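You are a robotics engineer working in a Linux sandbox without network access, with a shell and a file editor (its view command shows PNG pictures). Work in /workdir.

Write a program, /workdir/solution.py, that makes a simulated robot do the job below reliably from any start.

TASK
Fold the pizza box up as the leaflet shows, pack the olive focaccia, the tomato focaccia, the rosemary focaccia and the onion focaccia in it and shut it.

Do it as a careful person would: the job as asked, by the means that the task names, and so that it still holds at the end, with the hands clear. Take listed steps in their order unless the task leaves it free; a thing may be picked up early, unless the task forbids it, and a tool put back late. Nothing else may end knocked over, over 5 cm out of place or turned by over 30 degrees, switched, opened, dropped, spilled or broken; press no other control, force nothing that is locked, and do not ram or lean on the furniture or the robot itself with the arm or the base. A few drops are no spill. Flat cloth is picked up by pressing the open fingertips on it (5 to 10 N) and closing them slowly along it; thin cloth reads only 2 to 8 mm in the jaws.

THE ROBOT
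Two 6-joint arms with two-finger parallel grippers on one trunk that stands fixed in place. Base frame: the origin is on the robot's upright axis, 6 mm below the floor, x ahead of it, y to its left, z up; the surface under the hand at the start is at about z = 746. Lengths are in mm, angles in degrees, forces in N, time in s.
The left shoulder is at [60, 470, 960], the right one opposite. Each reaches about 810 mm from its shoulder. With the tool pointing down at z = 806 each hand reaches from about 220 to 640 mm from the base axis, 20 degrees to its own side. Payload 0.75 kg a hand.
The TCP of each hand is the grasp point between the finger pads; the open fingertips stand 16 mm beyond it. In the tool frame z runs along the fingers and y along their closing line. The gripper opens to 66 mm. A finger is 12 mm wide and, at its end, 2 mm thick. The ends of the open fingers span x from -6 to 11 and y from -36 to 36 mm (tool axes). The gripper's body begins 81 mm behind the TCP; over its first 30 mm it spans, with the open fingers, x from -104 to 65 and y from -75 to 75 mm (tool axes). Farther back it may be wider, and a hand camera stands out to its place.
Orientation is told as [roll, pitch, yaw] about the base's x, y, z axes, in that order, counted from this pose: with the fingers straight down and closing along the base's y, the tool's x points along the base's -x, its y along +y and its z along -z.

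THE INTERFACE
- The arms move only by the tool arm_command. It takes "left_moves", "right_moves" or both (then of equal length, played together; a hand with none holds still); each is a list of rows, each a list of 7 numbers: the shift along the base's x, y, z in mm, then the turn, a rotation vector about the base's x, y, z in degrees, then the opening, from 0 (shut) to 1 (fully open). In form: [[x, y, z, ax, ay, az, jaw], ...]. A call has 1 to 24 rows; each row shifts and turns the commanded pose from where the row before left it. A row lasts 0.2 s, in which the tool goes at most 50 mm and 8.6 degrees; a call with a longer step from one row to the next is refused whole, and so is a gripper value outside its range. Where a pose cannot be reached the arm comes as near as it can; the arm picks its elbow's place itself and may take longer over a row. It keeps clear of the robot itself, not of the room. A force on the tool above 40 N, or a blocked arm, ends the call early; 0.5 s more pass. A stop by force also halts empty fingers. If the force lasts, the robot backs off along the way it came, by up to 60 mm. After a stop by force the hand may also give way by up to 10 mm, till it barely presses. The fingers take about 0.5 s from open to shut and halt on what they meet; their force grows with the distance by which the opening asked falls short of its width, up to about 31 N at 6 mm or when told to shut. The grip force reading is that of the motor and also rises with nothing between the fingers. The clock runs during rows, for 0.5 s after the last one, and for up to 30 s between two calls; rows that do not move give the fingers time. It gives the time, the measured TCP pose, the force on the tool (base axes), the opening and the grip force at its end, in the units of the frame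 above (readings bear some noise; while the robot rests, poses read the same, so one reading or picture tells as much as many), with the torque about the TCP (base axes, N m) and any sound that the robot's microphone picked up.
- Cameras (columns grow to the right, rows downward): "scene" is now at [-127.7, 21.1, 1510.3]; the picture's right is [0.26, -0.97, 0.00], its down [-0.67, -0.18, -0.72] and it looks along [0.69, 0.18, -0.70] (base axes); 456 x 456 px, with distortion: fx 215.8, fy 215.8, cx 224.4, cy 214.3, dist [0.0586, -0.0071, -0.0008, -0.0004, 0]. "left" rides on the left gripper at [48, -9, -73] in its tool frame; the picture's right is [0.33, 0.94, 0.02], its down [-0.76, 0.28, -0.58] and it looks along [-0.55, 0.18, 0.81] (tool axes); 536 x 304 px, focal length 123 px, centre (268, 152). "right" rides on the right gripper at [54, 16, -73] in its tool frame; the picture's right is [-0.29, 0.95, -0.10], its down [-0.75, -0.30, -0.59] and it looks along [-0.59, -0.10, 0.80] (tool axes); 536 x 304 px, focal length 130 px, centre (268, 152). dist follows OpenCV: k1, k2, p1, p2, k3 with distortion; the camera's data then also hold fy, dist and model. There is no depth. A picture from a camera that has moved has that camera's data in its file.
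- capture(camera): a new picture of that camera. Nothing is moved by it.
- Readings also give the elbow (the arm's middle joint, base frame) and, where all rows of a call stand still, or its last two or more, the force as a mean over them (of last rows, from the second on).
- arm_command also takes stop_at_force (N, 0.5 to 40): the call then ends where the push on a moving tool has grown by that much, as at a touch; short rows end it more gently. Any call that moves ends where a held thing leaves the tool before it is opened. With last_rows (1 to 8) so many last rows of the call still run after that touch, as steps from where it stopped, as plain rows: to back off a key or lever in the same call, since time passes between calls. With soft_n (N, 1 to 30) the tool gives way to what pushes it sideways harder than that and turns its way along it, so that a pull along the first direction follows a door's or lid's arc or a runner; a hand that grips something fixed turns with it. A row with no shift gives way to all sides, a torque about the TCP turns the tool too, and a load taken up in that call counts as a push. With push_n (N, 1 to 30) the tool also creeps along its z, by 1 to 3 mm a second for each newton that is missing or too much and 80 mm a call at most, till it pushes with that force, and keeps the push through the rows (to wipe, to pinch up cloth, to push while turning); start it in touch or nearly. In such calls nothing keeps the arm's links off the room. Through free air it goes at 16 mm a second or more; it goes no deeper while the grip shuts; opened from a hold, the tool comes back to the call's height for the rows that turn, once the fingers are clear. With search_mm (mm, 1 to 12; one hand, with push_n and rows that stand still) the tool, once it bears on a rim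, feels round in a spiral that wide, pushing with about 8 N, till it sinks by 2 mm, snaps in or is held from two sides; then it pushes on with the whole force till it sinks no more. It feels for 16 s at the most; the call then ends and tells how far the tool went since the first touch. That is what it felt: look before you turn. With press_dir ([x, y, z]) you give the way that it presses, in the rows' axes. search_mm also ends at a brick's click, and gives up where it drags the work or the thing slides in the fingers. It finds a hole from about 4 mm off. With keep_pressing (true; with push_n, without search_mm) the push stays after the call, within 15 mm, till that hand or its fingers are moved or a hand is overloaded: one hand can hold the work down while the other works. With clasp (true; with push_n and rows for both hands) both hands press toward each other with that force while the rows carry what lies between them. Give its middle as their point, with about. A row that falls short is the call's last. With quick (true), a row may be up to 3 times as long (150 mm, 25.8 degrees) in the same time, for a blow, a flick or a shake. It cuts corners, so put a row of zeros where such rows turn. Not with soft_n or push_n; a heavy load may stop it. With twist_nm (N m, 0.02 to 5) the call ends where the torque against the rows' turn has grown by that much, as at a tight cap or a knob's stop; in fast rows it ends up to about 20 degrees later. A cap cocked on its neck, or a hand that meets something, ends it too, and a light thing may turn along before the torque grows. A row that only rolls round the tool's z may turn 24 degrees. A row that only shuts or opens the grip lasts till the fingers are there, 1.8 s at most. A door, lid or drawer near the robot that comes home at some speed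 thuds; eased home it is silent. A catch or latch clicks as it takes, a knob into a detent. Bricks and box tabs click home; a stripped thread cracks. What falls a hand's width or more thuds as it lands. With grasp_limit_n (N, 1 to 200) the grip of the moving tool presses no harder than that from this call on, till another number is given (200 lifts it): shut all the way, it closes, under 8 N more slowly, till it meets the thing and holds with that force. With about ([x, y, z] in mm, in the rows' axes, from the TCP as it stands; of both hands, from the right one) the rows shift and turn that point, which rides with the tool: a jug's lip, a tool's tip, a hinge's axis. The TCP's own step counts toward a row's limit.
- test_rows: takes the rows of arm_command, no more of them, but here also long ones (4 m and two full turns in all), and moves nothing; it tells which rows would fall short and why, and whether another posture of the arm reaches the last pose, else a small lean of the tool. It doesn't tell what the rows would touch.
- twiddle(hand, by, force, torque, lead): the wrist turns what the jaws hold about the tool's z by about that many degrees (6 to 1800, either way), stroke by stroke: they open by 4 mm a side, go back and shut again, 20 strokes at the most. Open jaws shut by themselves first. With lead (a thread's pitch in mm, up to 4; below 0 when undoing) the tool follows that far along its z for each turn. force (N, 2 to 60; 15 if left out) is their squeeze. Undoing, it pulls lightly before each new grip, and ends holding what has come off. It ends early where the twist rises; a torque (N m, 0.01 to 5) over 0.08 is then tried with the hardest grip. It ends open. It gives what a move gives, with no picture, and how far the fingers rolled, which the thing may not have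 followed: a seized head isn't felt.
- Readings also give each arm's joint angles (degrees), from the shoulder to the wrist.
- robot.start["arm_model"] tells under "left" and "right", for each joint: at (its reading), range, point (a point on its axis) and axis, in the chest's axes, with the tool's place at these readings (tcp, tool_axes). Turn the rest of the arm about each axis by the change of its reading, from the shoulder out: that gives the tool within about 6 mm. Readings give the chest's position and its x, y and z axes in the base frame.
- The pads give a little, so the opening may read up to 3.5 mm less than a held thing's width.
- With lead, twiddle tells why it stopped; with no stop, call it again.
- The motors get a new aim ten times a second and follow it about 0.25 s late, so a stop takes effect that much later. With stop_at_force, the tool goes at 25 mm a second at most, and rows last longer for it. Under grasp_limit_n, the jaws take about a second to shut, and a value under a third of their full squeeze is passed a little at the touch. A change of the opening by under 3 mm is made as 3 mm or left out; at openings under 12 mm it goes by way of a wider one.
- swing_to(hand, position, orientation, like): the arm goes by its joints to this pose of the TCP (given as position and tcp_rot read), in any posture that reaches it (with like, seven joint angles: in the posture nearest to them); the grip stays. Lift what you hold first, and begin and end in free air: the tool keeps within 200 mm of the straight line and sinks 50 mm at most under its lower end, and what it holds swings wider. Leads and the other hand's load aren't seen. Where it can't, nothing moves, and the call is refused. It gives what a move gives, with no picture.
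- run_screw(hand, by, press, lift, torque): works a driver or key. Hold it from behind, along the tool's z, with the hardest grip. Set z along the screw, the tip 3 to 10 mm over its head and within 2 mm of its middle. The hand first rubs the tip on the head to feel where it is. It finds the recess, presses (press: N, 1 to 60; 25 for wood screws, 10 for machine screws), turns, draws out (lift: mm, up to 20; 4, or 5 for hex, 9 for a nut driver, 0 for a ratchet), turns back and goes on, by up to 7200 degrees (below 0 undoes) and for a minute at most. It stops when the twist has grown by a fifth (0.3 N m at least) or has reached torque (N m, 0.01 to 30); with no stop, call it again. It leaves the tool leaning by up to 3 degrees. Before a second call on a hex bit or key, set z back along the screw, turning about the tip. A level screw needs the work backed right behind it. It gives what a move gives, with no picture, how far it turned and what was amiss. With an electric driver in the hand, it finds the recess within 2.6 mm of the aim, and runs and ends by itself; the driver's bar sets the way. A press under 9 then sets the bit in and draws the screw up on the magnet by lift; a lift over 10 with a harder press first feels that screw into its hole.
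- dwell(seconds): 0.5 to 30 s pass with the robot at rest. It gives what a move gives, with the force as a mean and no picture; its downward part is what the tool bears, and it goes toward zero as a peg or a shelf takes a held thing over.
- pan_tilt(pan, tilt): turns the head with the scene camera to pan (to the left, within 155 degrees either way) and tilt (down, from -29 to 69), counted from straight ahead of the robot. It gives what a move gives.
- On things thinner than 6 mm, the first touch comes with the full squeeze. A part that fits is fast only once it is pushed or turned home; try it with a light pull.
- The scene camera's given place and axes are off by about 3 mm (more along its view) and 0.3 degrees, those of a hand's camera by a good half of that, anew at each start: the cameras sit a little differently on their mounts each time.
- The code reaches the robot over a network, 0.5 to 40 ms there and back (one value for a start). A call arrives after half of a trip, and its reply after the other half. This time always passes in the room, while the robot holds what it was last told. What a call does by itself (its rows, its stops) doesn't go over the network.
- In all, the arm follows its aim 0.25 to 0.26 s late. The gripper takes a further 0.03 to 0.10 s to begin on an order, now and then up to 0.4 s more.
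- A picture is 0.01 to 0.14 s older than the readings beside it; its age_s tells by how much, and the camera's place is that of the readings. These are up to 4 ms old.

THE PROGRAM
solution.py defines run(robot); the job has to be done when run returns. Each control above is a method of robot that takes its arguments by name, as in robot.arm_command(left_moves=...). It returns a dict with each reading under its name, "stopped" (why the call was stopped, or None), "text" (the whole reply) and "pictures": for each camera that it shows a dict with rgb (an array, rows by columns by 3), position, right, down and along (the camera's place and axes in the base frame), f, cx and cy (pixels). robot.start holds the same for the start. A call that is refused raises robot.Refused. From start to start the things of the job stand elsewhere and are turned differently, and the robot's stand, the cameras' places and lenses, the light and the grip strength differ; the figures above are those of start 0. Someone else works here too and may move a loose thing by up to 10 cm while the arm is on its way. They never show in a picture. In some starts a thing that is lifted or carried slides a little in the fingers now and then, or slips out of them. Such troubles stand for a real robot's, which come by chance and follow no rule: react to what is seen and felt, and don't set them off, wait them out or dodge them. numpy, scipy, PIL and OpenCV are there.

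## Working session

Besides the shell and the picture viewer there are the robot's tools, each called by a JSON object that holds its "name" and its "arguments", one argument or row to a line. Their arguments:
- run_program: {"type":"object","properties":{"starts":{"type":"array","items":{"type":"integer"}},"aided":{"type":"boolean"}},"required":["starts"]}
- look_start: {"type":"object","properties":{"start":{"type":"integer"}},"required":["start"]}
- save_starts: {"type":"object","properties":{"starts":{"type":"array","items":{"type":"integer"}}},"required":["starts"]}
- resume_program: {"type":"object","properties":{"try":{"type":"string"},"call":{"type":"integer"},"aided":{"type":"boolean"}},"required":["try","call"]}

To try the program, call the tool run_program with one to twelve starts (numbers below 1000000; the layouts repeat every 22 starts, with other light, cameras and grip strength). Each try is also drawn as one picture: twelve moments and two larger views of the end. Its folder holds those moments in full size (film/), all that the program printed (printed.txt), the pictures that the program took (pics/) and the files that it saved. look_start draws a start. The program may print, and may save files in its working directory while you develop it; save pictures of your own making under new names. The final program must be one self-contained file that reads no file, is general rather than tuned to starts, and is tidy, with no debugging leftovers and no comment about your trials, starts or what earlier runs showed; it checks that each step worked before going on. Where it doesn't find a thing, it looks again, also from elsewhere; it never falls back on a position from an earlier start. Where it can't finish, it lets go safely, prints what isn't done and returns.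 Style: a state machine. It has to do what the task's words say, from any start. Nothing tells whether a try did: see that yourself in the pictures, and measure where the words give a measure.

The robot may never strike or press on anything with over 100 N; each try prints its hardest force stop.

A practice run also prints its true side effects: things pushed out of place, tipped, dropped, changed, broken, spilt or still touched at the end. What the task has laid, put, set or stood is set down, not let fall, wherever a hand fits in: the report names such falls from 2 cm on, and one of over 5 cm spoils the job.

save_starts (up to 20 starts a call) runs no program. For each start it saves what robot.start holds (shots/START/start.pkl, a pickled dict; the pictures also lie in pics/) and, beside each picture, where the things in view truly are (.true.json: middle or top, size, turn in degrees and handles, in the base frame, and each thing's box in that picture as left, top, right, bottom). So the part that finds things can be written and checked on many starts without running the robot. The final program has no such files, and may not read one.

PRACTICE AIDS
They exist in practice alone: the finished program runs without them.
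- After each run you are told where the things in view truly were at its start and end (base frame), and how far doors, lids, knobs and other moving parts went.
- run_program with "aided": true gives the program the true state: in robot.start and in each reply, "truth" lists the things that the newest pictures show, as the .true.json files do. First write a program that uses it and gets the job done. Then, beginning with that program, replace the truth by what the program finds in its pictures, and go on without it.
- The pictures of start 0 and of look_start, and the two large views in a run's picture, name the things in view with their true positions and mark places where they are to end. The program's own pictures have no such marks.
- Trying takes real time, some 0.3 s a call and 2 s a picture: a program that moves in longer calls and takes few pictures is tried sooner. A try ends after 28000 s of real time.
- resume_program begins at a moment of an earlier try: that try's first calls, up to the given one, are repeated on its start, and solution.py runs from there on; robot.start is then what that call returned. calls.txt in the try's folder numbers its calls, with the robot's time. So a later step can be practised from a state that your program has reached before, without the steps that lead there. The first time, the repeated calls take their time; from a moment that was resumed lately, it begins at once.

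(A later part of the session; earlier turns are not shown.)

```bash
cd /workdir && cat src/b_kin.py src/h_plan.py src/i_worker.py src/x_dev.py
```

```text
# ---------------------------------------------------------------- arm kinematics (for one pose or an array of them)

SIDE = {"left": 1, "right": -1}
OTHER = {"left": "right", "right": "left"}
DOWN = np.diag([-1.0, 1.0, -1.0])
FLANGE = np.array([[0, 0, 1.0], [0, 1, 0], [-1, 0, 0]])
UPPER_ARM, FOREARM, HAND = np.array([59.55, 0, 300.0]), 300.0, 199.8
JOINT_RANGE = np.array([[-175, 175], [-104, 70], [2, 178], [-175, 175], [0, 126], [-175, 175]])
BODY_FRONT, BODY_TOP = 178.0, 852.0
OPENING = 66.0
TIP = np.array([0.5, 0, 17.0])
FINGERS = np.array([(a * (5.5 + 0.37 * d), b * (2 + 0.36 * d), -d) for d in range(0, 61, 2) for a in (1, -1) for b in (1, -1)])


def shoulder(hand):
    return np.array([60.0, 470.0 * SIDE[hand], 959.9])


def wrist(hand, T):
    """The wrist as seen from the shoulder."""
    return T[..., :3, 3] - HAND * T[..., :3, 2] - shoulder(hand)


def forward(hand, q):
    """TCP pose at the six joint angles q."""
    s, q = -SIDE[hand], np.moveaxis(q, -1, 0)
    upper = rz(s * q[0]) @ ry(q[1])
    fore = upper @ ry(q[2] - 90)
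    tool = fore @ rx(s * q[3]) @ ry(q[4]) @ rx(s * q[5])
    return frame(tool @ FLANGE, shoulder(hand) + upper @ UPPER_ARM + FOREARM * fore[..., 0] + HAND * tool[..., 0])


def joints_for(hand, T):
    """Elbow-up joint angles for a TCP pose."""
    s, w = -SIDE[hand], wrist(hand, T)
    a, b, d = np.linalg.norm(UPPER_ARM), FOREARM, np.linalg.norm(w, axis=-1)
    crank, azimuth = atan2d(UPPER_ARM[0], UPPER_ARM[2]), atan2d(w[..., 1], w[..., 0])
    lift = acosd(w[..., 2] / d) - crank - acosd((a * a + d * d - b * b) / (2 * a * d))
    bend = 180 + crank - acosd((a * a + b * b - d * d) / (2 * a * b))
    M = ry(90 - lift - bend) @ rz(-azimuth) @ T[..., :3, :3] @ FLANGE.T
    return np.stack([s * azimuth, lift, bend, s * atan2d(M[..., 1, 0], -M[..., 2, 0]),
                     acosd(M[..., 0, 0]), s * atan2d(M[..., 0, 1], M[..., 0, 2])], -1)


def joint_margin(hand, T):
    """Degrees left to the nearest joint end, or millimetres to full stretch; negative out of reach."""
    q = joints_for(hand, T)
    return np.minimum(np.minimum(q - JOINT_RANGE[:, 0], JOINT_RANGE[:, 1] - q).min(-1),
                      602 - np.linalg.norm(wrist(hand, T), axis=-1))


def attitude(yaw, lean=0.0, toward=0.0):
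    """Tool turned by yaw about the upright, its tips then swung by lean toward an azimuth."""
    return rz(toward) @ ry(-lean) @ rz(yaw - toward) @ DOWN


def tip_at(place, R, point=TIP):
    """TCP pose that puts a tool point at a place."""
    return frame(R, np.asarray(place, float) - R @ point)


def pad(side, jaw=1.0):
    """Tool point at the end of one finger's pad."""
    return TIP + [0, side * jaw * OPENING / 2, 0]


def raised(T, height):
    return frame(p=height * EZ) @ T


def drawn_back(T, distance):
    return T @ frame(p=-distance * EZ)


def hull(hand, T, jaw=1.0):
    """Balls (x, y, z, radius) that cover the hand and the forearm."""
    w = jaw * OPENING / 2
    finger = [(0, 2, 12, 6), (0, 4, 0, 10), (9, 7, -18, 11), (-9, 7, -18, 11), (15, 11, -40, 14), (-15, 11, -40, 14), (0, 11, -60, 18)]
    balls = np.array([(x, s * (w + y), z, r) for s in (1, -1) for x, y, z, r in finger]
                     + [(0, y, -86, 22) for y in (-56, -28, 0, 28, 56)]
                     + [(48, 10, -84, 21), (48, -10, -84, 21), (-96, 0, -117, 34), (-55, 0, -117, 26)]
                     + [(0, 0, z, 40) for z in (-125, -160, -200)], float)
    centres, q = apply(T, balls[:, :3]), joints_for(hand, T)
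    elbow = shoulder(hand) + rz(-SIDE[hand] * q[..., 0]) @ ry(q[..., 1]) @ UPPER_ARM
    centres = np.concatenate([centres, np.linspace(elbow, centres[..., -1, :], 6, False, axis=-2)], -2)
    return np.insert(centres, 3, np.r_[balls[:, 3], [36] * 6], -1)


def sweep(hand, poses):
    return hull(hand, np.array(list(poses))).reshape(-1, 4)


def gap(a, b):
    """Least distance from a set of balls, or from each of many sets, to the balls b."""
    flat = a.reshape(-1, 4)
    return ((cdist(flat[:, :3], b[:, :3]) - b[:, 3]).min(1, initial=1e3) - flat[:, 3]).reshape(a.shape[:-1]).min(-1)


def unease(hand, T, jaw=1.0):
    """How awkward a pose is for an arm: 0 when it is comfortable and clear of the robot's body."""
    x, _, z, r = np.moveaxis(hull(hand, T, jaw), -1, 0)
    body = np.maximum(x - r - BODY_FRONT, z - r - BODY_TOP).min(-1)
    stretch = np.linalg.norm(wrist(hand, T), axis=-1)
    return excess(stretch - 530) / 4 + 1.5 * excess(12 - joint_margin(hand, T)) + 2 * excess(18 - body)


# ---------------------------------------------------------------- the leaflet's steps and where to do them

Step = collections.namedtuple("Step", "name skill part result")
STEPS = [
    *[Step(f"raising the {end} side", "fold_side", f"{end} side", {f"{end} side": 83}) for end in ENDS],
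    *[Step(f"folding in the {end} front ear", "fold_front_ear", f"{end} front ear", {f"{end} front ear": 85}) for end in ENDS],
    Step("creasing the front wall", "crease_front", None, {"front": 33, "top": 12}),
    Step("bending up the inner wall", "hook_inner", None, {"front": 17, "top": 40, "inner": 40}),
    Step("rolling the front wall over", "roll_inner", None,
         {"front": 90, "top": 85, "inner": 95, **{f"{end} {part}": 90 for end in ENDS for part in ("side", "front ear")}}),
    *[Step(f"folding in the {end} back ear", "fold_back_ear", f"{end} back ear", {f"{end} back ear": 93}) for end in ENDS],
    Step("raising the back wall", "raise_back", None, {"back": 39}),
    *[Step(f"folding in the {end} wing", "fold_wing", f"{end} wing", {f"{end} wing": 99}) for end in ENDS],
    Step("folding in the flap", "fold_flap", None, {"flap": 69, "back": 33}),
    Step("packing the focaccias", "pack", None, {}),
    Step("shutting the lid", "shut_lid", None, {"back": 88, "lid": 92, "flap": 87}),
]
PLACES = np.array([frame(rz(yaw), [x, y, 0]) for x in range(300, 451, 10) for y in range(0, 271, 10) for yaw in range(-30, 25, 6)])
SHIFT_COST = 50.0


def pressing(hand, *spots):
    """Ways for shut fingers to press on points of the box."""
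    return hand, 0.0, [[tip_at(spot, attitude(-55 * SIDE[hand], lean, -55 * SIDE[hand])) for spot in spots] for lean in (5, 20, 35)]


def reaches(box, step):
    """The reaches that a step needs, each as a hand, its opening and several ways to do it, given by their poses."""
    part = step.part
    holding = "right", 0.6, [[front_grip(box, lean)] for lean in GRIP_LEANS]
    if step.skill == "fold_side":
        crease, out = PANELS[part].crease, PANELS[part].out
        poses = [prying_pose(box, part, crease + 60 * out)] + [side_stroke(box, part, crease, a)[0] for a in (60, 152)]
        return [("left", 1.0, [poses]), pressing("right", -25 * out - 45 * EY)]
    if step.skill == "fold_front_ear":
        end = np.sign(PANELS[part].crease[0])
        return [pressing("left", (85 * end, 25, 0)), pressing("right", (122 * end, -120, 20), (82 * end, -40, 20))]
    if step.skill == "crease_front":
        return [("left", 1.0, [[tipping_stroke(box, end, a)[0] for a in (0, 72)] for end in (1, -1)]), pressing("right", (0, -99, 0))]
    if step.skill == "hook_inner":
        return [("left", 1.0, [[hooking_stroke(box, 86, 30, OPENING)[0], hooking_stroke(box, 140)[0]]])]
    if step.skill == "roll_inner":
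        return [pressing("left", (0, 35, 0)),
                ("right", 1.0, [[frame(p=-18 * EY) @ rolling_stroke(box, lean, box.angle["front"])[0],
                                 rolling_stroke(box, lean, 85, 235)[0]] for lean in GRIP_LEANS])]
    if step.skill == "fold_back_ear":
        end = np.sign(PANELS[part].crease[0])
        return [holding, pressing("left", (122 * end, 120, 20), (85 * end, 40, 20))]
    if step.skill == "raise_back":
        return [holding, ("left", 1.0, [[frame(p=45 * EY) @ drawn_back(raising_pose(box, 8), 45), raising_pose(box, 103)]])]
    if step.skill == "fold_wing":
        poses = [drawn_back(twisting_pose(box, part, a), d) for a, d in ((0, 70), (0, 0), (124, 0), (72, 70))]
        return [holding, ("left", 1.0, [poses + [drawn_back(flattening_pose(box, part, 30, 14), 90), flattening_pose(box, part, 41, 63)]])]
    if step.skill == "fold_flap":
        return [holding, ("left", 1.0, [[drawn_back(twisting_pose(box, "flap", a), d) for a, d in ((0, 70), (124, 0), (72, 70))]])]
    if step.skill == "pack":
        return [("right", 0.8, [[piece_grip(slot_pose(box, slot), pitch)] for pitch in slot_pitches(slot)]) for slot in SLOTS[::2]]
    return [("left", 1.0, [[closing_stroke(box, slope)[0] for slope in (28, 90, 180)]]),
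            ("right", 1.0, [[fence_pose(box, -101.5, -43, 46, 52), fence_pose(box, -20, -108, 40), fence_pose(box, -20, -70, 62)]])]


def awkwardness(room, hand, T, jaw=1.0):
    return unease(hand, T, jaw) + 1.5 * excess(14 - room.gap(hull(hand, T, jaw)))


def place_costs(room, number, places):
    """How ill each of the places of the box suits a step."""
    step, places = STEPS[number], raised(places, room.level + CARD / 2)
    box = Box(np.eye(4), {name: angle for done in STEPS[:number] for name, angle in done.result.items()})
    costs = [awkwardness(room, hand, places[:, None, None] @ np.array(ways), jaw).max(2).min(1) for hand, jaw, ways in reaches(box, step)]
    rim = box.balls()[::2, :3]
    points = apply(places, rim)
    costs.append(1.5 * excess(18 - room.gap(np.insert(points, 3, 0, -1))))
    costs.append(excess(np.where(rim[:, 2] > 8, BODY_FRONT + 25, BODY_FRONT - 35) - points[..., 0]).max(1))
    feet = [(x, y, 0) for x in (-90, 90) for y in (-80, 80)] + ([180 * PANELS[step.part].out] if step.skill == "fold_side" else [])
    costs.append(excess(-room.inland[cell_of(apply(places, feet))]).max(1))
    return (np.array(costs) ** 3).sum(0) / 50 + 20 * places[:, 1, 0] ** 2


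class Planner:
    """Chooses the places for the box so that the steps are easy and it is seldom shifted."""

    def __init__(self, room):
        self.room = room
        self.costs = functools.cache(lambda number: place_costs(room, number, PLACES))

    def better_place(self, number, pose):
        """Where to shift the box before a step, or None if it can stay."""
        here, ahead = raised(pose, -pose[2, 3])[None], 0.0
        for later in range(len(STEPS) - 1, number - 1, -1):
            total = np.r_[self.costs(later), place_costs(self.room, later, here)] + ahead
            ahead = np.minimum(total, total[:-1].min() + SHIFT_COST)
        return raised(PLACES[total[:-1].argmin()], pose[2, 3]) if total[-1] > ahead[-1] else None


# ---------------------------------------------------------------- getting about and looking

def attitudes(hand, place):
    """Ways for a tool to point down at a place, and their small costs for being unusual."""
    out = atan2d(*(place - shoulder(hand))[1::-1])
    leans = [(0, 0)] + list(itertools.product((12, 24, 35), (-70, -35, 0, 35, 70)))
    yaw, lean, toward = np.array([(yaw, *lean) for yaw in range(-120, 121, 30) for lean in leans], float).T
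    return attitude(out + yaw, lean, out + toward), lean / 8 + abs(yaw) / 60 + abs(toward) / 30


class Worker:
    """Moves the hands through the room and looks at the things in it."""

    def __init__(self, robot):
        self.robot, self.arms = robot, Arms(robot)
        self.mounts = dict.fromkeys(("scene", *SIDE), np.eye(4))
        self.box = Box(frame(p=[380, 120, 745]))
        self.room = None
        self.busy = set()

    def other_arm(self, hand):
        return self.arms[OTHER[hand]].balls()

    def crowding(self, hand, poses, jaw, avoid):
        """How awkward poses are, and how near they come to the room and to some balls."""
        return awkwardness(self.room, hand, poses, jaw) + excess(35 - gap(hull(hand, poses, jaw), avoid))

    def easiest(self, hand, options, poses_for):
        return min(options, key=lambda option: awkwardness(self.room, hand, np.array(poses_for(option))).max() // 3)

    def route(self, hand, pose, below=0.0):
        """A path to a pose over the tops of the box and the other things, with room for a load below the fingertips."""
        start = self.arms[hand].goal
        way = forward(hand, np.linspace(joints_for(hand, start), joints_for(hand, pose), 11))
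        bow = np.sin(np.linspace(0, np.pi, len(way)))[:, None] * [-0.3, SIDE[hand], 0]
        detours = np.array(list(itertools.product(range(0, 260, 20), (0, 60, 120))))
        paths = np.array([frame(p=aside * bow + excess(min(start[2, 3], pose[2, 3]) + lift - way[:, 2:3, 3]) * EZ) @ way
                          for lift, aside in detours])
        balls = hull(hand, paths[:, 1:-1]) - [0, 0, below, 0]
        near = np.minimum(gap(balls, self.box.balls()), (balls[..., 2] - balls[..., 3]).min(-1) - self.box.pose[2, 3])
        near = np.minimum(near, gap(balls, self.other_arm(hand)) - 15)
        near = np.minimum(near, self.room.gap(balls)) if self.room else near
        costs = (3 * excess(20 - near) + unease(hand, paths[:, 1:-1])).max(1) + detours.sum(1) / 30
        return [*paths[costs.argmin()], pose]

    def travel(self, hand, pose, jaw=None, below=0.0):
        if OTHER[hand] not in self.busy and gap(hull(hand, raised(pose, np.array([[0], [90]]))), self.other_arm(hand)).min() < 50:
            self.park(OTHER[hand])
        self.arms.move(hand, *self.route(hand, pose, below), jaw=jaw, push=ZERO)

    def park(self, *hands):
        poses = {h: frame(attitude(-25 * SIDE[h]), [310, 400 * SIDE[h], self.box.pose[2, 3] + 220]) for h in hands}
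        self.arms.play({h: self.arms.steps(h, self.route(h, pose), push=ZERO) for h, pose in poses.items()})

    def shoot(self, camera):
        picture = self.robot.capture(camera=camera)["pictures"][camera]
        shot = Shot(camera, picture, self.arms.arm.get(camera), self.box.pose[2, 3])
        shot.pose = shot.pose @ self.mounts[camera]
        note('shot', shot=shot)
        return shot

    def lookout(self, hand):
        """A pose from which a hand's camera overlooks the box."""
        s, yaw = SIDE[hand], atan2d(*self.box.pose[1::-1, 0])
        target = apply(self.box.pose, [0, 20 + 60 * s, 10])
        poses = [viewing_pose(target, attitude(yaw, lean, yaw - s * toward), distance)
                 for lean in (28, 36, 44, 52) for toward in (60, 80) for distance in (300 + 20 * s, 350)]
        return self.easiest(hand, poses, lambda pose: [pose])

    def overhead(self, target, distance):
        """A pose from which the right camera looks down on a target."""
        out = atan2d(*(target - shoulder("right"))[1::-1])
        return self.easiest("right", [viewing_pose(target, attitude(out, lean, out), distance) for lean in (4, 10, 16, 22, 28)], lambda pose: [pose])

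    def varied_views(self, hand, count=9):
        """Poses that show the box to a hand's camera in postures as unlike as can be."""
        poses = []
        for spot in itertools.product((-90, 90), (-130, 50, 230)):
            target = apply(self.box.pose, [*spot, 0])
            out = atan2d(*(target - shoulder(hand))[1::-1])
            poses += [viewing_pose(target, attitude(out + yaw, lean, out + toward), distance) for yaw, lean, toward, distance in
                      itertools.product(range(-120, 121, 40), (8, 32, 55), (-70, 0, 70), (190, 270))]
        poses = np.array(poses)
        balls, q = hull(hand, poses), joints_for(hand, poses)
        good = ((self.crowding(hand, poses, 1, self.other_arm(hand)) < 12) & (np.abs(q[:, 3:] - [0, 65, 0]) < [95, 47, 130]).all(1)
                & (self.room.gap(balls) > 45) & ((balls[..., 2] - balls[..., 3]).min(-1) > self.box.pose[2, 3] + 55))
        poses, q = poses[good], q[good]
        unlike, chosen = cdist(q, q, "seuclidean"), [0]
        for _ in range(count):
            chosen.append(unlike[chosen].min(0).argmax())
        return poses[sorted(chosen[1:], key=lambda n: q[n, 5])]

    def calibrate(self, scene):
        """Finds the zero errors of the joints and the mounts of the cameras from many views of the flat blank."""
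        shots, start = [scene], self.box.pose
        for hand in SIDE:
            for pose in self.varied_views(hand):
                self.travel(hand, pose, below=25)
                shots.append(self.shoot(hand))
            self.park(hand)

        def model(x):
            errors = dict(zip(SIDE, x[10:].reshape(2, 2, 6)))
            poses = [forward(s.camera, s.q + errors[s.camera][0]) @ s.mount @ nudged(errors[s.camera][1]) for s in shots[1:]]
            return Box(start @ frame(rz(x[3]), x[:3])), [scene.told @ nudged(x[4:10])] + poses

        spread = np.array([10, 10, 7, 3] + [3, 3, 5, 0.3, 0.3, 0.3] + 2 * ([2] * 6 + [1.7] * 3 + [0.2] * 3))
        x, misses = adjust(model, spread, shots, (22, 14, 8, 5, 3, 2))
        note('calibrated', x=x, misses=misses)
        if np.percentile(np.abs(np.concatenate(misses)), 70) > 0.9:
            raise Trouble("the views of the blank do not agree")
        self.box, self.mounts["scene"] = model(x)[0], nudged(x[4:10])
        for hand, (zero, mount) in zip(SIDE, x[10:].reshape(2, 2, 6)):
            self.arms[hand].zero, self.mounts[hand] = zero, nudged(mount)
            self.arms[hand].goal = forward(hand, self.arms[hand].aim + zero)

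    def survey(self):
        """Finds the blank and the things round it and calibrates the arms."""
        self.park(*SIDE)
        scene = self.shoot("scene")
        self.box, score = search_table(scene, self.box, range(-180, 180, 4))
        if score < 0.4:
            raise Trouble("the flat blank was not found")
        self.room = Room(scene, self.box, self.arms.balls())
        self.calibrate(scene)
        self.room = Room(scene, self.box, self.arms.balls())
        self.room.furnish(self.pieces_near(self.room.board_centre()))

    def pieces_near(self, centre, span=260, distance=230):
        self.travel("right", self.overhead(centre, distance), 1)
        return [pose for _, pose in find_pieces(self.shoot("right"), centre, span)[:4]]

    def look(self, aside=True):
        """Measures the place and the folds of the box, from the lookouts of the hands that are free."""
        free = [h for h in SIDE if aside and h not in self.busy]
        for hand in free:
            self.arms.move(hand, *self.route(hand, self.lookout(hand)), jaw=1, push=ZERO)
        shots = [self.shoot(camera) for camera in self.mounts]
        note('look', shots=shots)
import pickle
np.set_printoptions(precision=0,suppress=True,linewidth=200)
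SH={'front wall':'front','wall top':'top','inner wall':'inner','left front ear':'near front ear','right front ear':'far front ear','left side':'near side','right side':'far side','back wall':'back','left back ear':'near back ear','right back ear':'far back ear','lid':'lid','left lid wing':'near wing','right lid wing':'far wing','lid flap':'flap'}
def short(k): return ''.join(w[0] for w in k.split()) if ' ' in k else k
PIV={'front':(0,-81.5),'near side':(-101.5,0),'far side':(101.5,0),'back':(0,81.5)}
class Spy:
    def __init__(s,r):
        s.r=r;s.start=r.start;s.Refused=r.Refused;s.last=r.start;s.truth=[];s.log=[];s.n=0;s.things={};s.angles={};s.pose=None;s.tr(r.start);s.said={}
    def tr(s,o):
        if 'truth' not in o: return
        s.truth=o['truth'];s.angles.update({SH[t['name'][10:]]:t['now'] for t in s.truth if 'now' in t})
        T={t['name']:t for t in s.truth};s.things.update(T)
        if 'pizza box' not in T: return
        b=T['pizza box'];A=[(0,0)];B=[b['centre'][:2]];s.tilt=b['tilt']
        for n,t in T.items():
            k=SH.get(n[10:])
            if k in PIV: A.append(PIV[k]);B.append(t['pivot'][:2])
        A=np.array(A);B=np.array(B);a=A-A.mean(0);c=B-B.mean(0)
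        s.yaw=y=atan2d((a[:,0]*c[:,1]-a[:,1]*c[:,0]).sum(),(a*c).sum()) if len(A)>2 else b['yaw']
        s.pose=frame(rz(y),[*(B.mean(0)-rz(y)[:2,:2]@A.mean(0)),b['centre'][2]-.3])
        if 'pizza box lid' in T and 'pizza box back wall' not in T:
            p=apply(inverse(s.pose),T['pizza box lid']['pivot']);s.angles['back']=atan2d(p[2],p[1]-81.5)
            p=apply(inverse(s.pose),T['pizza box lid']['centre']);l=s.angles['lid'];s.angles['back']=atan2d(p[2],p[1]-81.5)-atan2d(76.4*sind(l),48.2+76.4*cosd(l))
    def __getattr__(s,n):
        def f(**kw):
            o=getattr(s.r,n)(**kw);s.n+=1
            if 'left_position' in o: s.last=o
            s.tr(o)
            for k,v in o.items():
                if not any(w in k for w in('left_','right_','chest','head','allow','truth','pictures','text','taken','so far')) and k not in('t','stopped'): say(f'   !! {s.n} {k} {v}')
            s.log.append((n,kw,{k:v for k,v in o.items() if k!='text'},s.last,s.pose,dict(s.angles)));return o
        return f
    def state(s):
        ch={k:v for k,v in s.angles.items() if abs(v-s.said.get(k,0))>=1};s.said.update(ch)
        return (f"{s.pose[:2,3]}y{s.yaw:.0f}"+(f" tilt{s.tilt:.0f} " if s.tilt>.5 else ' ') if s.pose is not None else '')+' '.join(f'{short(k)}={v:.0f}' for k,v in sorted(ch.items()))
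LOUD=[0];PEEK=[0];AID=[1];DETAIL=[];LOOKS=[];SHOTS={};OFF=[np.eye(4)]
def say(t,loud=0):
    t=' '.join(t.replace('. ',' ').replace('.]',']').split()).replace('[ ','[');DETAIL.append(t)
    if loud or LOUD[0]: print(t)
def food(): return {n[:2]:(OFF[0]@frame(rz(t['yaw']),t['centre']),t) for n,t in S.things.items() if n.endswith('focaccia') and 'goal' not in n}
def note(tag,h=None,peek=0,**k):
    t=''
    if peek and PEEK[0]: S.capture(camera=OTHER[h]);S.capture(camera='scene') if PEEK[0]>1 else 0
    if tag is not None and not isinstance(tag,str): tag=str(tag)
    if tag=='shot': k['shot'].n=S.n;SHOTS[S.n]=dict(pose=k['shot'].pose,robot=J.arms.balls(),food=food(),level=J.box.pose[2,3]);return
    if tag=='calibrated':
        x=k['x'];B=J.box.pose@frame(rz(x[3]),x[:3])
        if S.pose is not None: OFF[0]=B@inverse(S.pose);t=f'off{B[:3,3]-S.pose[:3,3]}'
        say(f"#{S.n} CAL {t} L{x[10:16]} R{x[22:28]} {np.percentile(np.abs(np.concatenate(k['misses'])),70):.2f}",1);return
    if tag=='look':
        true=Box(OFF[0]@S.pose,S.angles) if S.pose is not None else None
        LOOKS.append(dict(n=[s.n for s in k['shots']],expect=(J.box.pose,J.box.angle),true=true and (true.pose,true.angle),tilt=getattr(S,'tilt',0),busy=set(J.busy),step=J.number))
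        if AID[0]: true.pose[2,3]=J.box.pose[2,3];J.box=true
        return
    if tag=='piece':
        P=k.pop('piece');F=min(food().values(),key=lambda f:np.linalg.norm(f[0][:3,3]-P[:3,3]))[0];D=inverse(F)@P;t=f'err{D[:3,3]} {wrap(atan2d(D[1,0],D[0,0]),180):.0f}'
        if AID[0]: P[:2,:]=F[:2,:]
    if k.pop('food',0):
        for n,(F,tr) in food().items():
            D=inverse(J.box.pose)@F
            if abs(D[1,3])<120: t+=f" {n}{D[:3,3]}{wrap(atan2d(D[1,0],D[0,0])-90,180):.0f}"+(f"t{tr['tilt']}" if tr['tilt'] else '')
    if h:
        a=J.arms[h];B=inverse(J.box.pose);t+=f'{h[0]}{apply(B,a.tip())} off{apply(B,a.tip())-apply(B@a.goal,TIP)} F{B[:3,:3]@a.force} w{a.width:.0f}'
    t+=''.join(f' {a}={np.round(b,1)}' for a,b in k.items())
    say(f'#{S.n} {tag} {t} {S.state()}',tag[:2].isupper() and tag not in('GRASP','SET'))
def release(h,up=50):
    S.arm_command(**{h+'_moves':[[0,0,up/5,0,0,0,A[h].jaw]]*5+[[0,0,0,0,0,0,A[h].jaw]]});A.take(S.last);A[h].push=np.zeros(3);A.swing(h,A[h].reading)
def sync():
    for h in SIDE: A.swing(h,A[h].reading)
MARKS={}
def mark():
    MARKS[S.n]=pickle.dumps(dict(arms={h:A[h].__dict__ for h in SIDE},box=(J.box.pose,J.box.angle),off=OFF[0],angles=S.angles,things=S.things,pose=S.pose,
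        job={k:v for k,v in J.__dict__.items() if k not in('robot','arms','box','room','planner')},room={k:v for k,v in J.room.__dict__.items() if k not in('distance',)}))
RESUME=None
def run(robot):
    global S,A,J
    import zlib,base64
    S=Spy(robot);J=Folder(S);A=J.arms;J.number=0
    if RESUME:
        m=pickle.loads(zlib.decompress(base64.b85decode(RESUME[1])));S.n=RESUME[0];S.log=[None]*S.n
        for h in SIDE: A[h].__dict__.update(m['arms'][h])
        J.box=Box(*m['box']);OFF[0]=m['off'];S.angles=m['angles'];S.said=dict(S.angles);S.things=m['things'];S.pose=m['pose'];J.__dict__.update(m['job'])
        J.room=Room.__new__(Room);J.room.__dict__.update(m['room']);J.room.furnish(J.room.pieces)
    try: trial()
    except Trouble as e: S.capture(camera='scene');note('TROUBLE '+str(e)[:90])
    finally:
        for l in S.log:
            for p in (l[2].get('pictures',{}) if l else {}).values(): p['rgb']=cv2.imencode('.png',p['rgb'])[1]
        pickle.dump(dict(log=S.log,looks=LOOKS,shots=SHOTS,marks={n:zlib.compress(m) for n,m in MARKS.items()}),open('log.pkl','wb'));open('detail.txt','w').write('\n'.join(DETAIL)+'\n')
def steps(last=99):
    if not J.room: J.survey();J.look()
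    P=Planner(J.room)
    while J.number<min(last,len(STEPS)):
        st=STEPS[J.number]
        for i in range(3):
            A.wait(.5);mark();T=P.better_place(J.number,J.box.pose)
            if T is None or i==2: break
            J.shift(T);J.look();note(f'PUT {T[:2,3]}{atan2d(T[1,0],T[0,0]):.0f}')
        n=S.n;getattr(J,st.skill)(st.part);J.box=J.box.folded(st.result);J.look();S.said.update(dict.fromkeys(st.result,999));note(f'DID {J.number} {st.skill} @{n}')
        if any(J.box.angle[k]<v-20 for k,v in st.result.items() if k not in('top','inner')): return
        J.number+=1
```

```bash
cd /workdir && cat src/e_sight.py src/f_room.py; cat det.py lg.py mont.py logs.py; grep -n "def hook" -A42 src_065/*.py | cut -d- -f3- | head -80
```

```text
# ---------------------------------------------------------------- seeing

CELL = 4.0
GRID = np.stack(np.meshgrid(np.arange(60, 860, CELL), np.arange(-620, 780, CELL), [0.0], indexing="ij"), -1)[:, :, 0]
SPHERE = unit(list(itertools.product((-1, 0, 1), repeat=3)))
WORKTOP = GRID[42:128:3, 80:268:3].reshape(-1, 3)


def cell_of(points):
    """Index into GRID of the cells under the points."""
    ij = np.rint((np.asarray(points)[..., :2] - GRID[0, 0, :2]) / CELL).astype(int)
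    return tuple(np.moveaxis(np.clip(ij, 0, np.array(GRID.shape[:2]) - 1), -1, 0))


def nudged(v):
    """The small motion given by a shift and a rotation vector."""
    return frame(turn(v[3:6]), v[:3])


class Shot:
    """A picture and its camera. The warmth of a pixel is 0 on the table and 1 or more on card."""

    def __init__(self, camera, picture, arm, table):
        self.camera, self.rgb = camera, picture["rgb"].astype(np.float32)
        self.told = self.pose = frame(np.array([picture[k] for k in ("right", "down", "along")]).T, picture["position"])
        self.focal = np.array([picture["f"], picture.get("fy", picture["f"])])
        self.centre = np.array([picture["cx"], picture["cy"]])
        self.dist = picture.get("dist", np.zeros(5))
        if arm:
            self.q, self.mount = arm.q, inverse(arm.reading) @ self.told
            self.pose = arm.pose @ self.mount
        self.red, green, blue = cv2.split(cv2.GaussianBlur(self.rgb, (0, 0), 0.6) + 4)
        redness, blueness = np.log(self.red / green) + np.clip(self.red - 235, 0, 20) / 160, np.log(blue / green)
        uv = self.project(WORKTOP + table * EZ)
        uv = uv[self.inside(uv)] if self.inside(uv).sum() > 60 else self.centre * (1 + np.mgrid[-1:1:30j, -1:1:30j].reshape(2, -1).T)
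        self.lit = np.float32(np.maximum(self.red, green) > 0.34 * np.percentile(self.sample(green, uv), 80))
        reds, blues, lit = (self.sample(cv2.blur(image, (5, 5)), uv) for image in (redness, blueness, self.lit))
        cloth = np.argsort(reds - lit)[int(0.04 * lit.sum()):int(0.2 * lit.sum()) + 1]
        self.exposure = np.sqrt(np.median(self.sample(green, uv[cloth])))
        redness, blueness = redness - np.median(reds[cloth]), blueness - np.median(blues[cloth])
        self.warmth = (redness - 0.7 * np.maximum(blueness, 0)) / 0.22
        self.pale = np.clip(cv2.blur(blueness, (3, 3)) / 0.06 - 0.8, 0, 1)

    def project(self, points, pose=None):
        local = apply(inverse(self.pose if pose is None else pose), points)
        x, y = np.moveaxis(np.clip(local[..., :2] / np.maximum(local[..., 2:], 1.0), -30, 30), -1, 0)
        k1, k2, p1, p2, k3 = self.dist
        r2 = np.minimum(x * x + y * y, 3.5)
        radial = 1 + r2 * (k1 + r2 * (k2 + r2 * k3))
        return self.centre + self.focal * np.stack([x * radial + 2 * p1 * x * y + p2 * (r2 + 2 * x * x),
                                                    y * radial + 2 * p2 * x * y + p1 * (r2 + 2 * y * y)], -1)

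    def inside(self, uv, margin=2):
        return ((uv >= margin) & (uv < np.array(self.rgb.shape[1::-1]) - 1 - margin)).all(-1)

    def sample(self, image, uv):
        return map_coordinates(image, [uv[..., 1], uv[..., 0]], order=1)

    def cardness(self):
        """1 on card, -1 on the table and 0 on dark or grey things."""
        return np.clip(2.5 * self.warmth - 1.25, -1, 1) * self.lit * (1 - self.pale)

    def from_above(self, image, height):
        """The image laid out on the level plane at a height, cell by cell of GRID."""
        return self.sample(image, self.project(GRID + height * EZ))

    def cover(self, box):
        """The pixels that the box covers."""
        mask = np.zeros(self.red.shape, np.float32)
        for name, T in box.places().items():
            for face in (-CARD / 2, CARD / 2):
                cv2.fillPoly(mask, [np.int32(16 * self.project(apply(T, PANELS[name].outline + face * EZ)))], 1.0, shift=4)
        return mask

    def discs(self, balls):
        """The pixels that the balls cover."""
        mask = np.zeros(self.red.shape, np.float32)
        for *centre, radius in balls[(balls[:, :3] - self.pose[:3, 3]) @ self.pose[:3, 2] > balls[:, 3] + 3]:
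            cv2.fillConvexPoly(mask, cv2.convexHull(np.int32(self.project(centre + radius * SPHERE))), 1.0)
        return mask

    def rims(self, box):
        """The points of the box's rims that are in sight: their panels, flat places, pixels and outward normals."""
        T, eye = np.array(list(box.places().values())), self.pose[:3, 3]
        uv, ahead, beyond, above = (self.project(carry(T, RIM_PANEL, RIM + step))
                                    for step in (0, np.cross(EZ, RIM_OUT), RIM_OUT, EZ))
        normal = unit((ahead - uv)[:, ::-1] * [1, -1])
        normal *= np.sign(((beyond - uv) * normal).sum(1, keepdims=True))
        flat = RIM + CARD / 2 * np.sign(((above - uv) * normal).sum(1, keepdims=True)) * EZ
        points = carry(T, RIM_PANEL, flat)
        uv = self.project(points)
        seen = self.inside(uv) & ((points - eye) @ self.pose[:3, 2] > 25)
        for number, back in enumerate(map(inverse, T)):
            a, b = apply(back, eye), apply(back, points)
            crossing = a + (b - a) * a[2] / (a[2] - b[:, 2:] + 1e-9)
            seen &= ~((np.sign(a[2]) * b[:, 2] < -2) & (panel_at(crossing) == number))
        return RIM_PANEL[seen], flat[seen], uv[seen], normal[seen]

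    def outline(self, box, window):
        """Finds the edges between card and table within a window of pixels round the box's expected outline."""
        panel, flat, uv, normal = self.rims(box)
        cover = self.cover(box)
        outer = sum(self.sample(cover, uv + d * normal) for d in (2.2, 3.5)) < 0.3
        panel, flat, uv, normal = panel[outer], flat[outer], uv[outer], normal[outer]
        steps = np.arange(-window - 2.5, window + 2.6, 0.25)
        red, warmth, lit = (self.sample(image, uv[:, None] + steps[:, None] * normal[:, None])
                            for image in (self.red, self.warmth, self.lit))
        change = np.clip(warmth[:, :-20] - warmth[:, 20:] - 0.3, 0, 0.3) * (warmth[:, 20:] < 0.55) * (lit[:, :-20] * lit[:, 20:] > 0.9)
        strength = change * (np.abs(red[:, 8:-12] - red[:, 12:-8]) + 12 * (warmth[:, 8:-12] - warmth[:, 12:-8]))
        found = strength.max(1, initial=0) > 1.5
        target = uv + steps[10:-10][strength.argmax(1)][:, None] * normal
        return panel[found], flat[found], target[found], normal[found]


def adjust(model, spread, shots, windows):
    """Fits the parameters of a model, which gives a box and camera poses, to the edges in the shots.

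    The parameters start at 0 and are expected within their spread. Also returns the edge points matched in each shot."""
    x = np.zeros(len(spread))
    for window in windows:
        box, poses = model(x)
        for shot, pose in zip(shots, poses):
            shot.pose = pose
        edges = [shot.outline(box, window / (2 if shot.camera == "scene" else 1)) for shot in shots]

        def misses(x):
            box, poses = model(x)
            T = np.array(list(box.places().values()))
            return [((shot.project(carry(T, panel, flat), pose) - target) * normal).sum(1)
                    for shot, pose, (panel, flat, target, normal) in zip(shots, poses, edges)]

        miss = np.concatenate(misses(x))
        slope = np.array([np.concatenate(misses(x + 0.01 * d)) - miss for d in np.diag(spread)]).T / 0.01
        step = np.zeros(len(x))
        for scale in np.geomspace(window, window / 6, 6):
            weight = 0.8 / (1 + ((miss + slope @ step) / scale) ** 2) ** 2 / max(1, window / 4)
            step = -np.linalg.solve(slope.T @ (weight[:, None] * slope) + np.eye(len(x)), slope.T @ (weight * miss) + x / spread)
        x = x + step * spread
    for shot, pose in zip(shots, model(x)[1]):
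        shot.pose = pose
    return x, misses(x)


def search_table(shot, box, yaws):
    """The place on the table where a box of this shape best explains a shot, and how well, up to 1."""
    level = box.pose[2, 3]
    cardness, half, found = shot.from_above(shot.cardness(), level), 100, []
    padded = np.pad(cardness, half)
    for yaw in yaws:
        i, j = cell_of(box.pose[:3, 3])
        shadow = shot.from_above(shot.cover(Box(frame(rz(yaw), GRID[i, j] + level * EZ), box.angle)), level)
        shadow = np.pad(shadow, half)[i:i + 2 * half + 1, j:j + 2 * half + 1]
        ring = cv2.dilate(shadow, np.ones((11, 11))) - shadow
        score = cv2.matchTemplate(padded, shadow / shadow.sum() - ring / ring.sum(), cv2.TM_CCORR) / 2
        found.append((score.max(), frame(rz(yaw), GRID.reshape(-1, 3)[score.argmax()] + level * EZ)))
    score, pose = max(found, key=lambda f: f[0])
    return Box(pose, box.angle), score




# ---------------------------------------------------------------- the focaccias and the room

PIECE = np.array([57.0, 43.5, 21.0])
BOARD = 12.0


def patch(size, step):
    """Points that cover a level rectangle about the origin."""
    x, y = (np.linspace(-s / 2, s / 2, int(s / step) + 1) for s in size)
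    return np.stack(np.meshgrid(x, y, [0.0], indexing="ij"), -1)[:, :, 0]


def find_pieces(shot, centre, span):
    """Poses of the golden oblongs that a shot shows in a level square about a centre, the plainest first."""
    points = patch((span, span), 1.5) + centre
    uv = shot.project(points)
    red, _, blue = cv2.split(np.sqrt(shot.rgb))
    golden = shot.sample(red - blue, uv) / shot.exposure
    blind = np.float32(~shot.inside(uv))
    yaws, scores = np.arange(-90, 90, 4), []
    for yaw in yaws:
        stencil = (patch((90, 90), 1.5) @ rz(yaw))[..., :2]
        beyond = np.abs(stencil) - PIECE[:2] / 2
        core = np.float32(beyond.max(-1) < -2)
        sides = []
        for axis, sign in itertools.product((0, 1), (1, -1)):
            side = (sign * stencil[..., axis] > 0) & (beyond[..., 1 - axis] < -3)
            inner, outer = (side * excess(3.5 - np.abs(beyond[..., axis] - d)) for d in (-3.5, 4.5))
            sides.append(cv2.filter2D(golden, -1, 0.7 * inner / inner.sum() + 0.3 * core / core.sum() - outer / outer.sum()))
        scores.append(excess(sides).prod(0) ** 0.125 * excess(np.min(sides, 0)) ** 0.5 * (cv2.filter2D(blind, -1, core) < 1))
    best, which, found = np.max(scores, 0), np.argmax(scores, 0), []
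    while best.max() > 0.02:
        peak = np.unravel_index(best.argmax(), best.shape)
        found.append((best[peak], frame(rz(yaws[which[peak]]), points[peak])))
        best[np.linalg.norm(points - points[peak], axis=-1) < 38] = 0
    return found


def blobs(mask, least):
    """The convex hulls of the connected parts of a mask over GRID that cover at least so many square centimetres."""
    count, labels, stats, _ = cv2.connectedComponentsWithStats(cv2.morphologyEx(np.uint8(mask), cv2.MORPH_OPEN, np.ones((3, 3))))
    areas = stats[:, cv2.CC_STAT_AREA] * CELL ** 2 / 100
    return [convex(labels == n) for n in np.argsort(-areas) if n and areas[n] >= least]


def convex(mask):
    return cv2.fillConvexPoly(np.uint8(mask), cv2.convexHull(cv2.findNonZero(np.uint8(mask))), 1) > 0


class Room:
    """The table, the board and the leaflet, as the scene camera shows them beside the box."""

    def __init__(self, shot, box, robot):
        self.level = box.pose[2, 3] - CARD / 2
        card, hidden, warmth, pale, lit, green = (shot.from_above(image, self.level) for image in (
            shot.cover(box), shot.discs(robot), shot.warmth, shot.pale, shot.lit, shot.rgb[..., 1]))
        open_view = (hidden < 0.5) & (cv2.dilate(card, np.ones((5, 5))) < 0.5) & shot.inside(shot.project(GRID + self.level * EZ))
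        cloth = np.uint8(open_view & (warmth < 0.5) & (pale < 0.5) & (lit > 0.5))
        self.table = blobs(cv2.morphologyEx(cloth, cv2.MORPH_OPEN, np.ones((7, 7))) + cv2.dilate(card, np.ones((9, 9))) > 0.5, 0)[0]
        self.inland = CELL * (distance_transform_edt(self.table) - distance_transform_edt(~self.table))
        bright = green * cv2.GaussianBlur(1.0 * cloth, (0, 0), 22) > 1.2 * cv2.GaussianBlur(green * cloth, (0, 0), 22)
        tall = blobs(open_view & bright & (GRID[..., 0] > box.pose[0, 3] + 60), 60)
        self.leaflet = np.any([0 * bright] + [blob for blob in tall if blob[-10:].any() and self.inland[blob].max() > 25], 0)
        boards = blobs(open_view & (warmth > 0.7) & ~self.leaflet & (self.inland > 8), 150)
        if not boards:
            raise Trouble("the serving board was not found")
        self.board = boards[0]
        self.ramp = np.zeros(bright.shape)
        inward = unit((shot.pose[:3, 3] - GRID) * [1, 1, 0])
        for depth in np.arange(0, 170, CELL):
            self.ramp[self.leaflet[cell_of(GRID + depth * inward)]] = 12 + 1.55 * depth
        self.furnish(None)

    def board_centre(self):
        return GRID[self.board].mean(0) + (self.level + BOARD + PIECE[2] / 2) * EZ

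    def furnish(self, pieces):
        """Works out the distance to all things, with the focaccias at these poses or else anywhere on the board."""
        self.pieces = pieces
        height = np.maximum(self.ramp, self.board * (BOARD + (PIECE[2] if pieces is None else 0)))
        for pose in pieces or ():
            height[cell_of(apply(pose, patch(PIECE[:2], 2)))] = BOARD + PIECE[2]
        coarse = cv2.dilate(height, np.ones((2, 2)))[::2, ::2]
        self.distance = distance_transform_edt(coarse[..., None] <= np.arange(-4, 360, 2 * CELL).clip(0) - 1e-3 * (coarse[..., None] > 0), 2 * CELL)

    def gap(self, balls):
        """Least distance from a set of balls, or from each of many sets, to the things on the table."""
        index = (balls[..., :3] - GRID[0, 0] - self.level * EZ) / (2 * CELL)
        return (map_coordinates(self.distance, np.moveaxis(index, -1, 0), order=1, mode="nearest") - balls[..., 3]).min(-1)
import sys,logs,re
a,b=int(sys.argv[2]),int(sys.argv[3])
for l in open(logs.rundir(sys.argv[1])+'/detail.txt'):
    m=re.search(r'\d+',l)
    if m and a<=int(m[0])<=b and (len(sys.argv)<5 or re.search(sys.argv[4],l)): print(l,end='')
import sys,pickle,glob,numpy as np
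np.set_printoptions(precision=0,suppress=True,linewidth=220)
exec(open('src/a_head.py').read()+open('src/b_kin.py').read())
import logs;L=logs.load(sys.argv[1])['log'];said={}
short=lambda k:''.join(w[0] for w in k.split()) if ' ' in k else k
for i in range(int(sys.argv[2])-1,min(len(L),int(sys.argv[3]))):
    n,kw,o,last,pose,ang=L[i][:6];t=f'{i+1} {n[:3]}'
    for h in SIDE:
        if h+'_moves' in kw or kw.get('hand')==h:
            T=frame(Rotation.from_euler('xyz',last[h+'_tcp_rot'],degrees=True).as_matrix()@DOWN,last[h+'_position'])
            t+=f" {h[0].upper()}{len(kw.get(h+'_moves',[]))} {apply((inverse(pose) if pose is not None else np.eye(4))@T,TIP)}r{np.array(last[h+'_tcp_rot'])}F{np.array(last[h+'_force'])}w{last[h+'_grip_width']:.0f}"
            if len(sys.argv)>4: t+=f" q{np.delete(last[h+'_joint angles'],2)}"
        else: t+=f" {h[0]}F{np.array(last[h+'_force'])}"
    ch={k:v for k,v in ang.items() if abs(v-said.get(k,0))>=1};said.update(ch)
    t+=(f' {pose[:3,3]} ' if pose is not None else '')+' '.join(f'{short(k)}={v:.0f}' for k,v in ch.items())
    print(' '.join(t.replace('. ',' ').replace('.]',']').split()).replace('[ ','['))
import sys,pickle,glob,numpy as np,cv2
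from PIL import Image
import logs;d=sys.argv[1];L=logs.load(d)['log'];W=eval('np.r_[%s]'%sys.argv[2]);ims=[]
for i,l in enumerate(L):
    if l and l[0]=='capture' and i+1 in W and (len(sys.argv)<4 or l[1]['camera'][0] in sys.argv[3]):
        c=l[1]['camera'];im=l[2]['pictures'][c]['rgb']
        if c=='scene':
            from cam import proj
            u,v=proj(l[2]['pictures'][c],[380,150,790])[0].astype(int);im=cv2.resize(im[v-51:v+51,max(0,u-90):u+90],(536,304),interpolation=cv2.INTER_CUBIC)
        else: im=im[::-1,::-1]
        im=(255*(im/255.)**.8).astype('uint8').copy();cv2.putText(im,f'#{i+1} {c}',(4,296),0,.55,(255,255,0),2);ims.append(im)
print(d,len(ims));ims+=[ims[0]*0]*(-len(ims)%3)
Image.fromarray(np.vstack([np.hstack(ims[i:i+3]) for i in range(0,len(ims),3)])).save('/workdir/pics/m.png')
import glob,pickle,cv2
def rundir(a): return sorted(glob.glob('/workdir/runs/*'))[-1] if a=='-' else sorted(glob.glob('/workdir/runs/'+(a.replace('_','_start') if '_' in a else a+'*')))[-1]
def load(a):
    d=pickle.load(open((a if a.startswith('/') else rundir(a))+'/log.pkl','rb'))
    for l in d['log']:
        for p in (l[2].get('pictures',{}) if l else {}).values(): p['rgb']=cv2.imdecode(p['rgb'],1)
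    return d
src_065/g_skills.py:249:    def hooking_stroke(self, slope):
        """Pose, jaw and load of a grip, down to the front wall's top crease, on the inner wall standing at slope."""
        root = apply(about(rx(-22), PANELS["front"].crease), PANELS["top"].crease)
        return self.box.pose @ tip_at(root, rx(90 - slope) @ ry(-8) @ DOWN), 0.0, -5 * EZ

src_065/g_skills.py:254:    def hook_inner(self, hand="left", top=145):
        arms, grip = self.arms, self.hooking_stroke(88)[0]
        astride = frame(p=self.box.way(-17 * EY)) @ grip
        self.travel(hand, frame(p=65 * EZ) @ astride, 1)
        arms.reach(hand, astride, speed=15)
        arms.move(hand, grip, jaw=0, push=-5 * EZ, speed=3)
        self.look();note('pinched',hand)
        for _ in arms.follow(hand, legs(self.hooking_stroke, np.linspace(88, top, 3)), 8, 4):
            note(_,hand)
        arms.wait(3);S.capture(camera='right');note('hook',hand)
        arms.move(hand, *[self.hooking_stroke(slope)[0] for slope in (115, 88)], push=ZERO, speed=10)
        arms.move(hand, jaw=1)
        self.let_go(hand)

    def rolling_stroke(self, front, slope=0.0, tilt=48.0, x=-10.0, lean=12.0):
        """Pose, jaw and load of the hand whose outer finger raises the front wall and whose inner one rolls it over."""
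        ray, across = EZ * sind(front) - EY * cosd(front), EY * sind(front) + EZ * cosd(front)
        outer = (PANELS["front"].crease + x * EX + np.interp(slope, [180, 235], [38, 24]) * ray
                 - (CARD / 2 + 14 * max(0, sind(90 - tilt - front))) * across)
        width, load = OPENING, 5 * across
        if slope:
            box = Box(np.eye(4), {"front": front, "top": min(88, slope - front - 8), "inner": max(8, slope - front - 88)})
            span = apply(box.place("inner"), [x, -167, -CARD / 2]) - outer
            tilt, width, load = max(0, atan2d(span[2], span[1])), np.linalg.norm(span), np.interp(slope, [150, 185], [5, 0]) * EY - np.interp(slope, [150, 195], [0, 12]) * EZ
        jaw = width / OPENING
        return self.box.pose @ tip_at(outer, rx(tilt) @ ry(-lean) @ DOWN, pad(-1, jaw)), jaw, self.box.way(load)

    def roll_inner(self, hand="right", upright=85):
        arms, start = self.arms, self.box.angle["front"]
        self.hold(OTHER[hand], [(0, 35), (-30, 40), (0, 50)], 18, [self.rolling_stroke(upright, s)[0] for s in (0, 235)])
        self.look()
        before = frame(p=self.box.way([0, -18, 2])) @ self.rolling_stroke(start)[0]
        self.travel(hand, before @ frame(p=-60 * EZ), 1)
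        arms.reach(hand, before, speed=15)
        for _ in arms.follow(hand, legs(self.rolling_stroke, np.linspace(start, upright, 4)), most=6):
            S.capture(camera='left');note(_,hand)
        for _ in arms.follow(hand, legs(functools.partial(self.rolling_stroke, upright), [140, 150, 168, 186, 210, 235]), most=6):
            S.capture(camera='left');note(_,hand)
        arms.move(hand, self.front_grip(22), jaw=0, push=3 * EZ, speed=3)
        for rock in (6, -6, 6, -6, 6, -6):
            arms.move(hand, self.front_grip(arms[hand].width, rock))
            if arms[hand].width < 10.5:
                break

src_065/old_g_skills_hook.py:245:    def hooking_stroke(self, front, slope):
        """Pose, jaw and load of a grip on the inner wall, which stands at slope to the table."""
        box = self.box.folded({"front": front, "top": 12, "inner": slope - front - 12})
        return box.place("inner") @ tip_at([0, -152, 0], rx(90) @ ry(-8) @ DOWN), 0.0, -np.interp(front, [18, 33], [8, 2]) * EZ

src_065/old_g_skills_hook.py:250:    def hook_inner(self, hand="left", top=148):
        arms = self.arms
        T = inverse(self.box.pose) @ self.box.place("inner")
        edge, root = apply(T, [0, -181.7, 0]), apply(T, [0, -151, 0])
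        astride = self.box.pose @ tip_at([0, (edge[1] + root[1]) / 2, root[2]], rx(5) @ ry(-8) @ DOWN)
        self.travel(hand, frame(p=45 * EZ) @ astride, 1)
        arms.reach(hand, astride, speed=15)
        arms.move(hand, jaw=0)
        self.look();note('pinched',hand)
        ideal = self.hooking_stroke(33, 85)[0]
        self.box.pose = frame(p=(arms[hand].tip() - apply(ideal, TIP)) * [1, 1, 0]) @ self.box.pose
        for _ in arms.follow(hand, legs(lambda s: self.hooking_stroke(33 - 15 * s, 85 + (top - 85) * s), [0, 0.5, 1]), 8, 4):
            note(_,hand)
        arms.wait(3);S.capture(camera='right');note('hook',hand)
        arms.move(hand, *[self.hooking_stroke(18 + 14 * s, top + (98 - top) * s)[0] for s in (0.5, 1)], push=ZERO, speed=10)
        arms.move(hand, jaw=1)
        self.let_go(hand)

    def rolling_stroke(self, front, slope=0.0, tilt=48.0, x=-10.0, lean=12.0):
        """Pose, jaw and load of the hand whose outer finger raises the front wall and whose inner one rolls it over."""
        ray, across = EZ * sind(front) - EY * cosd(front), EY * sind(front) + EZ * cosd(front)
        outer = (PANELS["front"].crease + x * EX + np.interp(slope, [180, 235], [38, 24]) * ray
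                 - (CARD / 2 + 14 * max(0, sind(90 - tilt - front))) * across)
        width, load = OPENING, 5 * across
        if slope:
            box = Box(np.eye(4), {"front": front, "top": slope - front - 80, "inner": 80})
```

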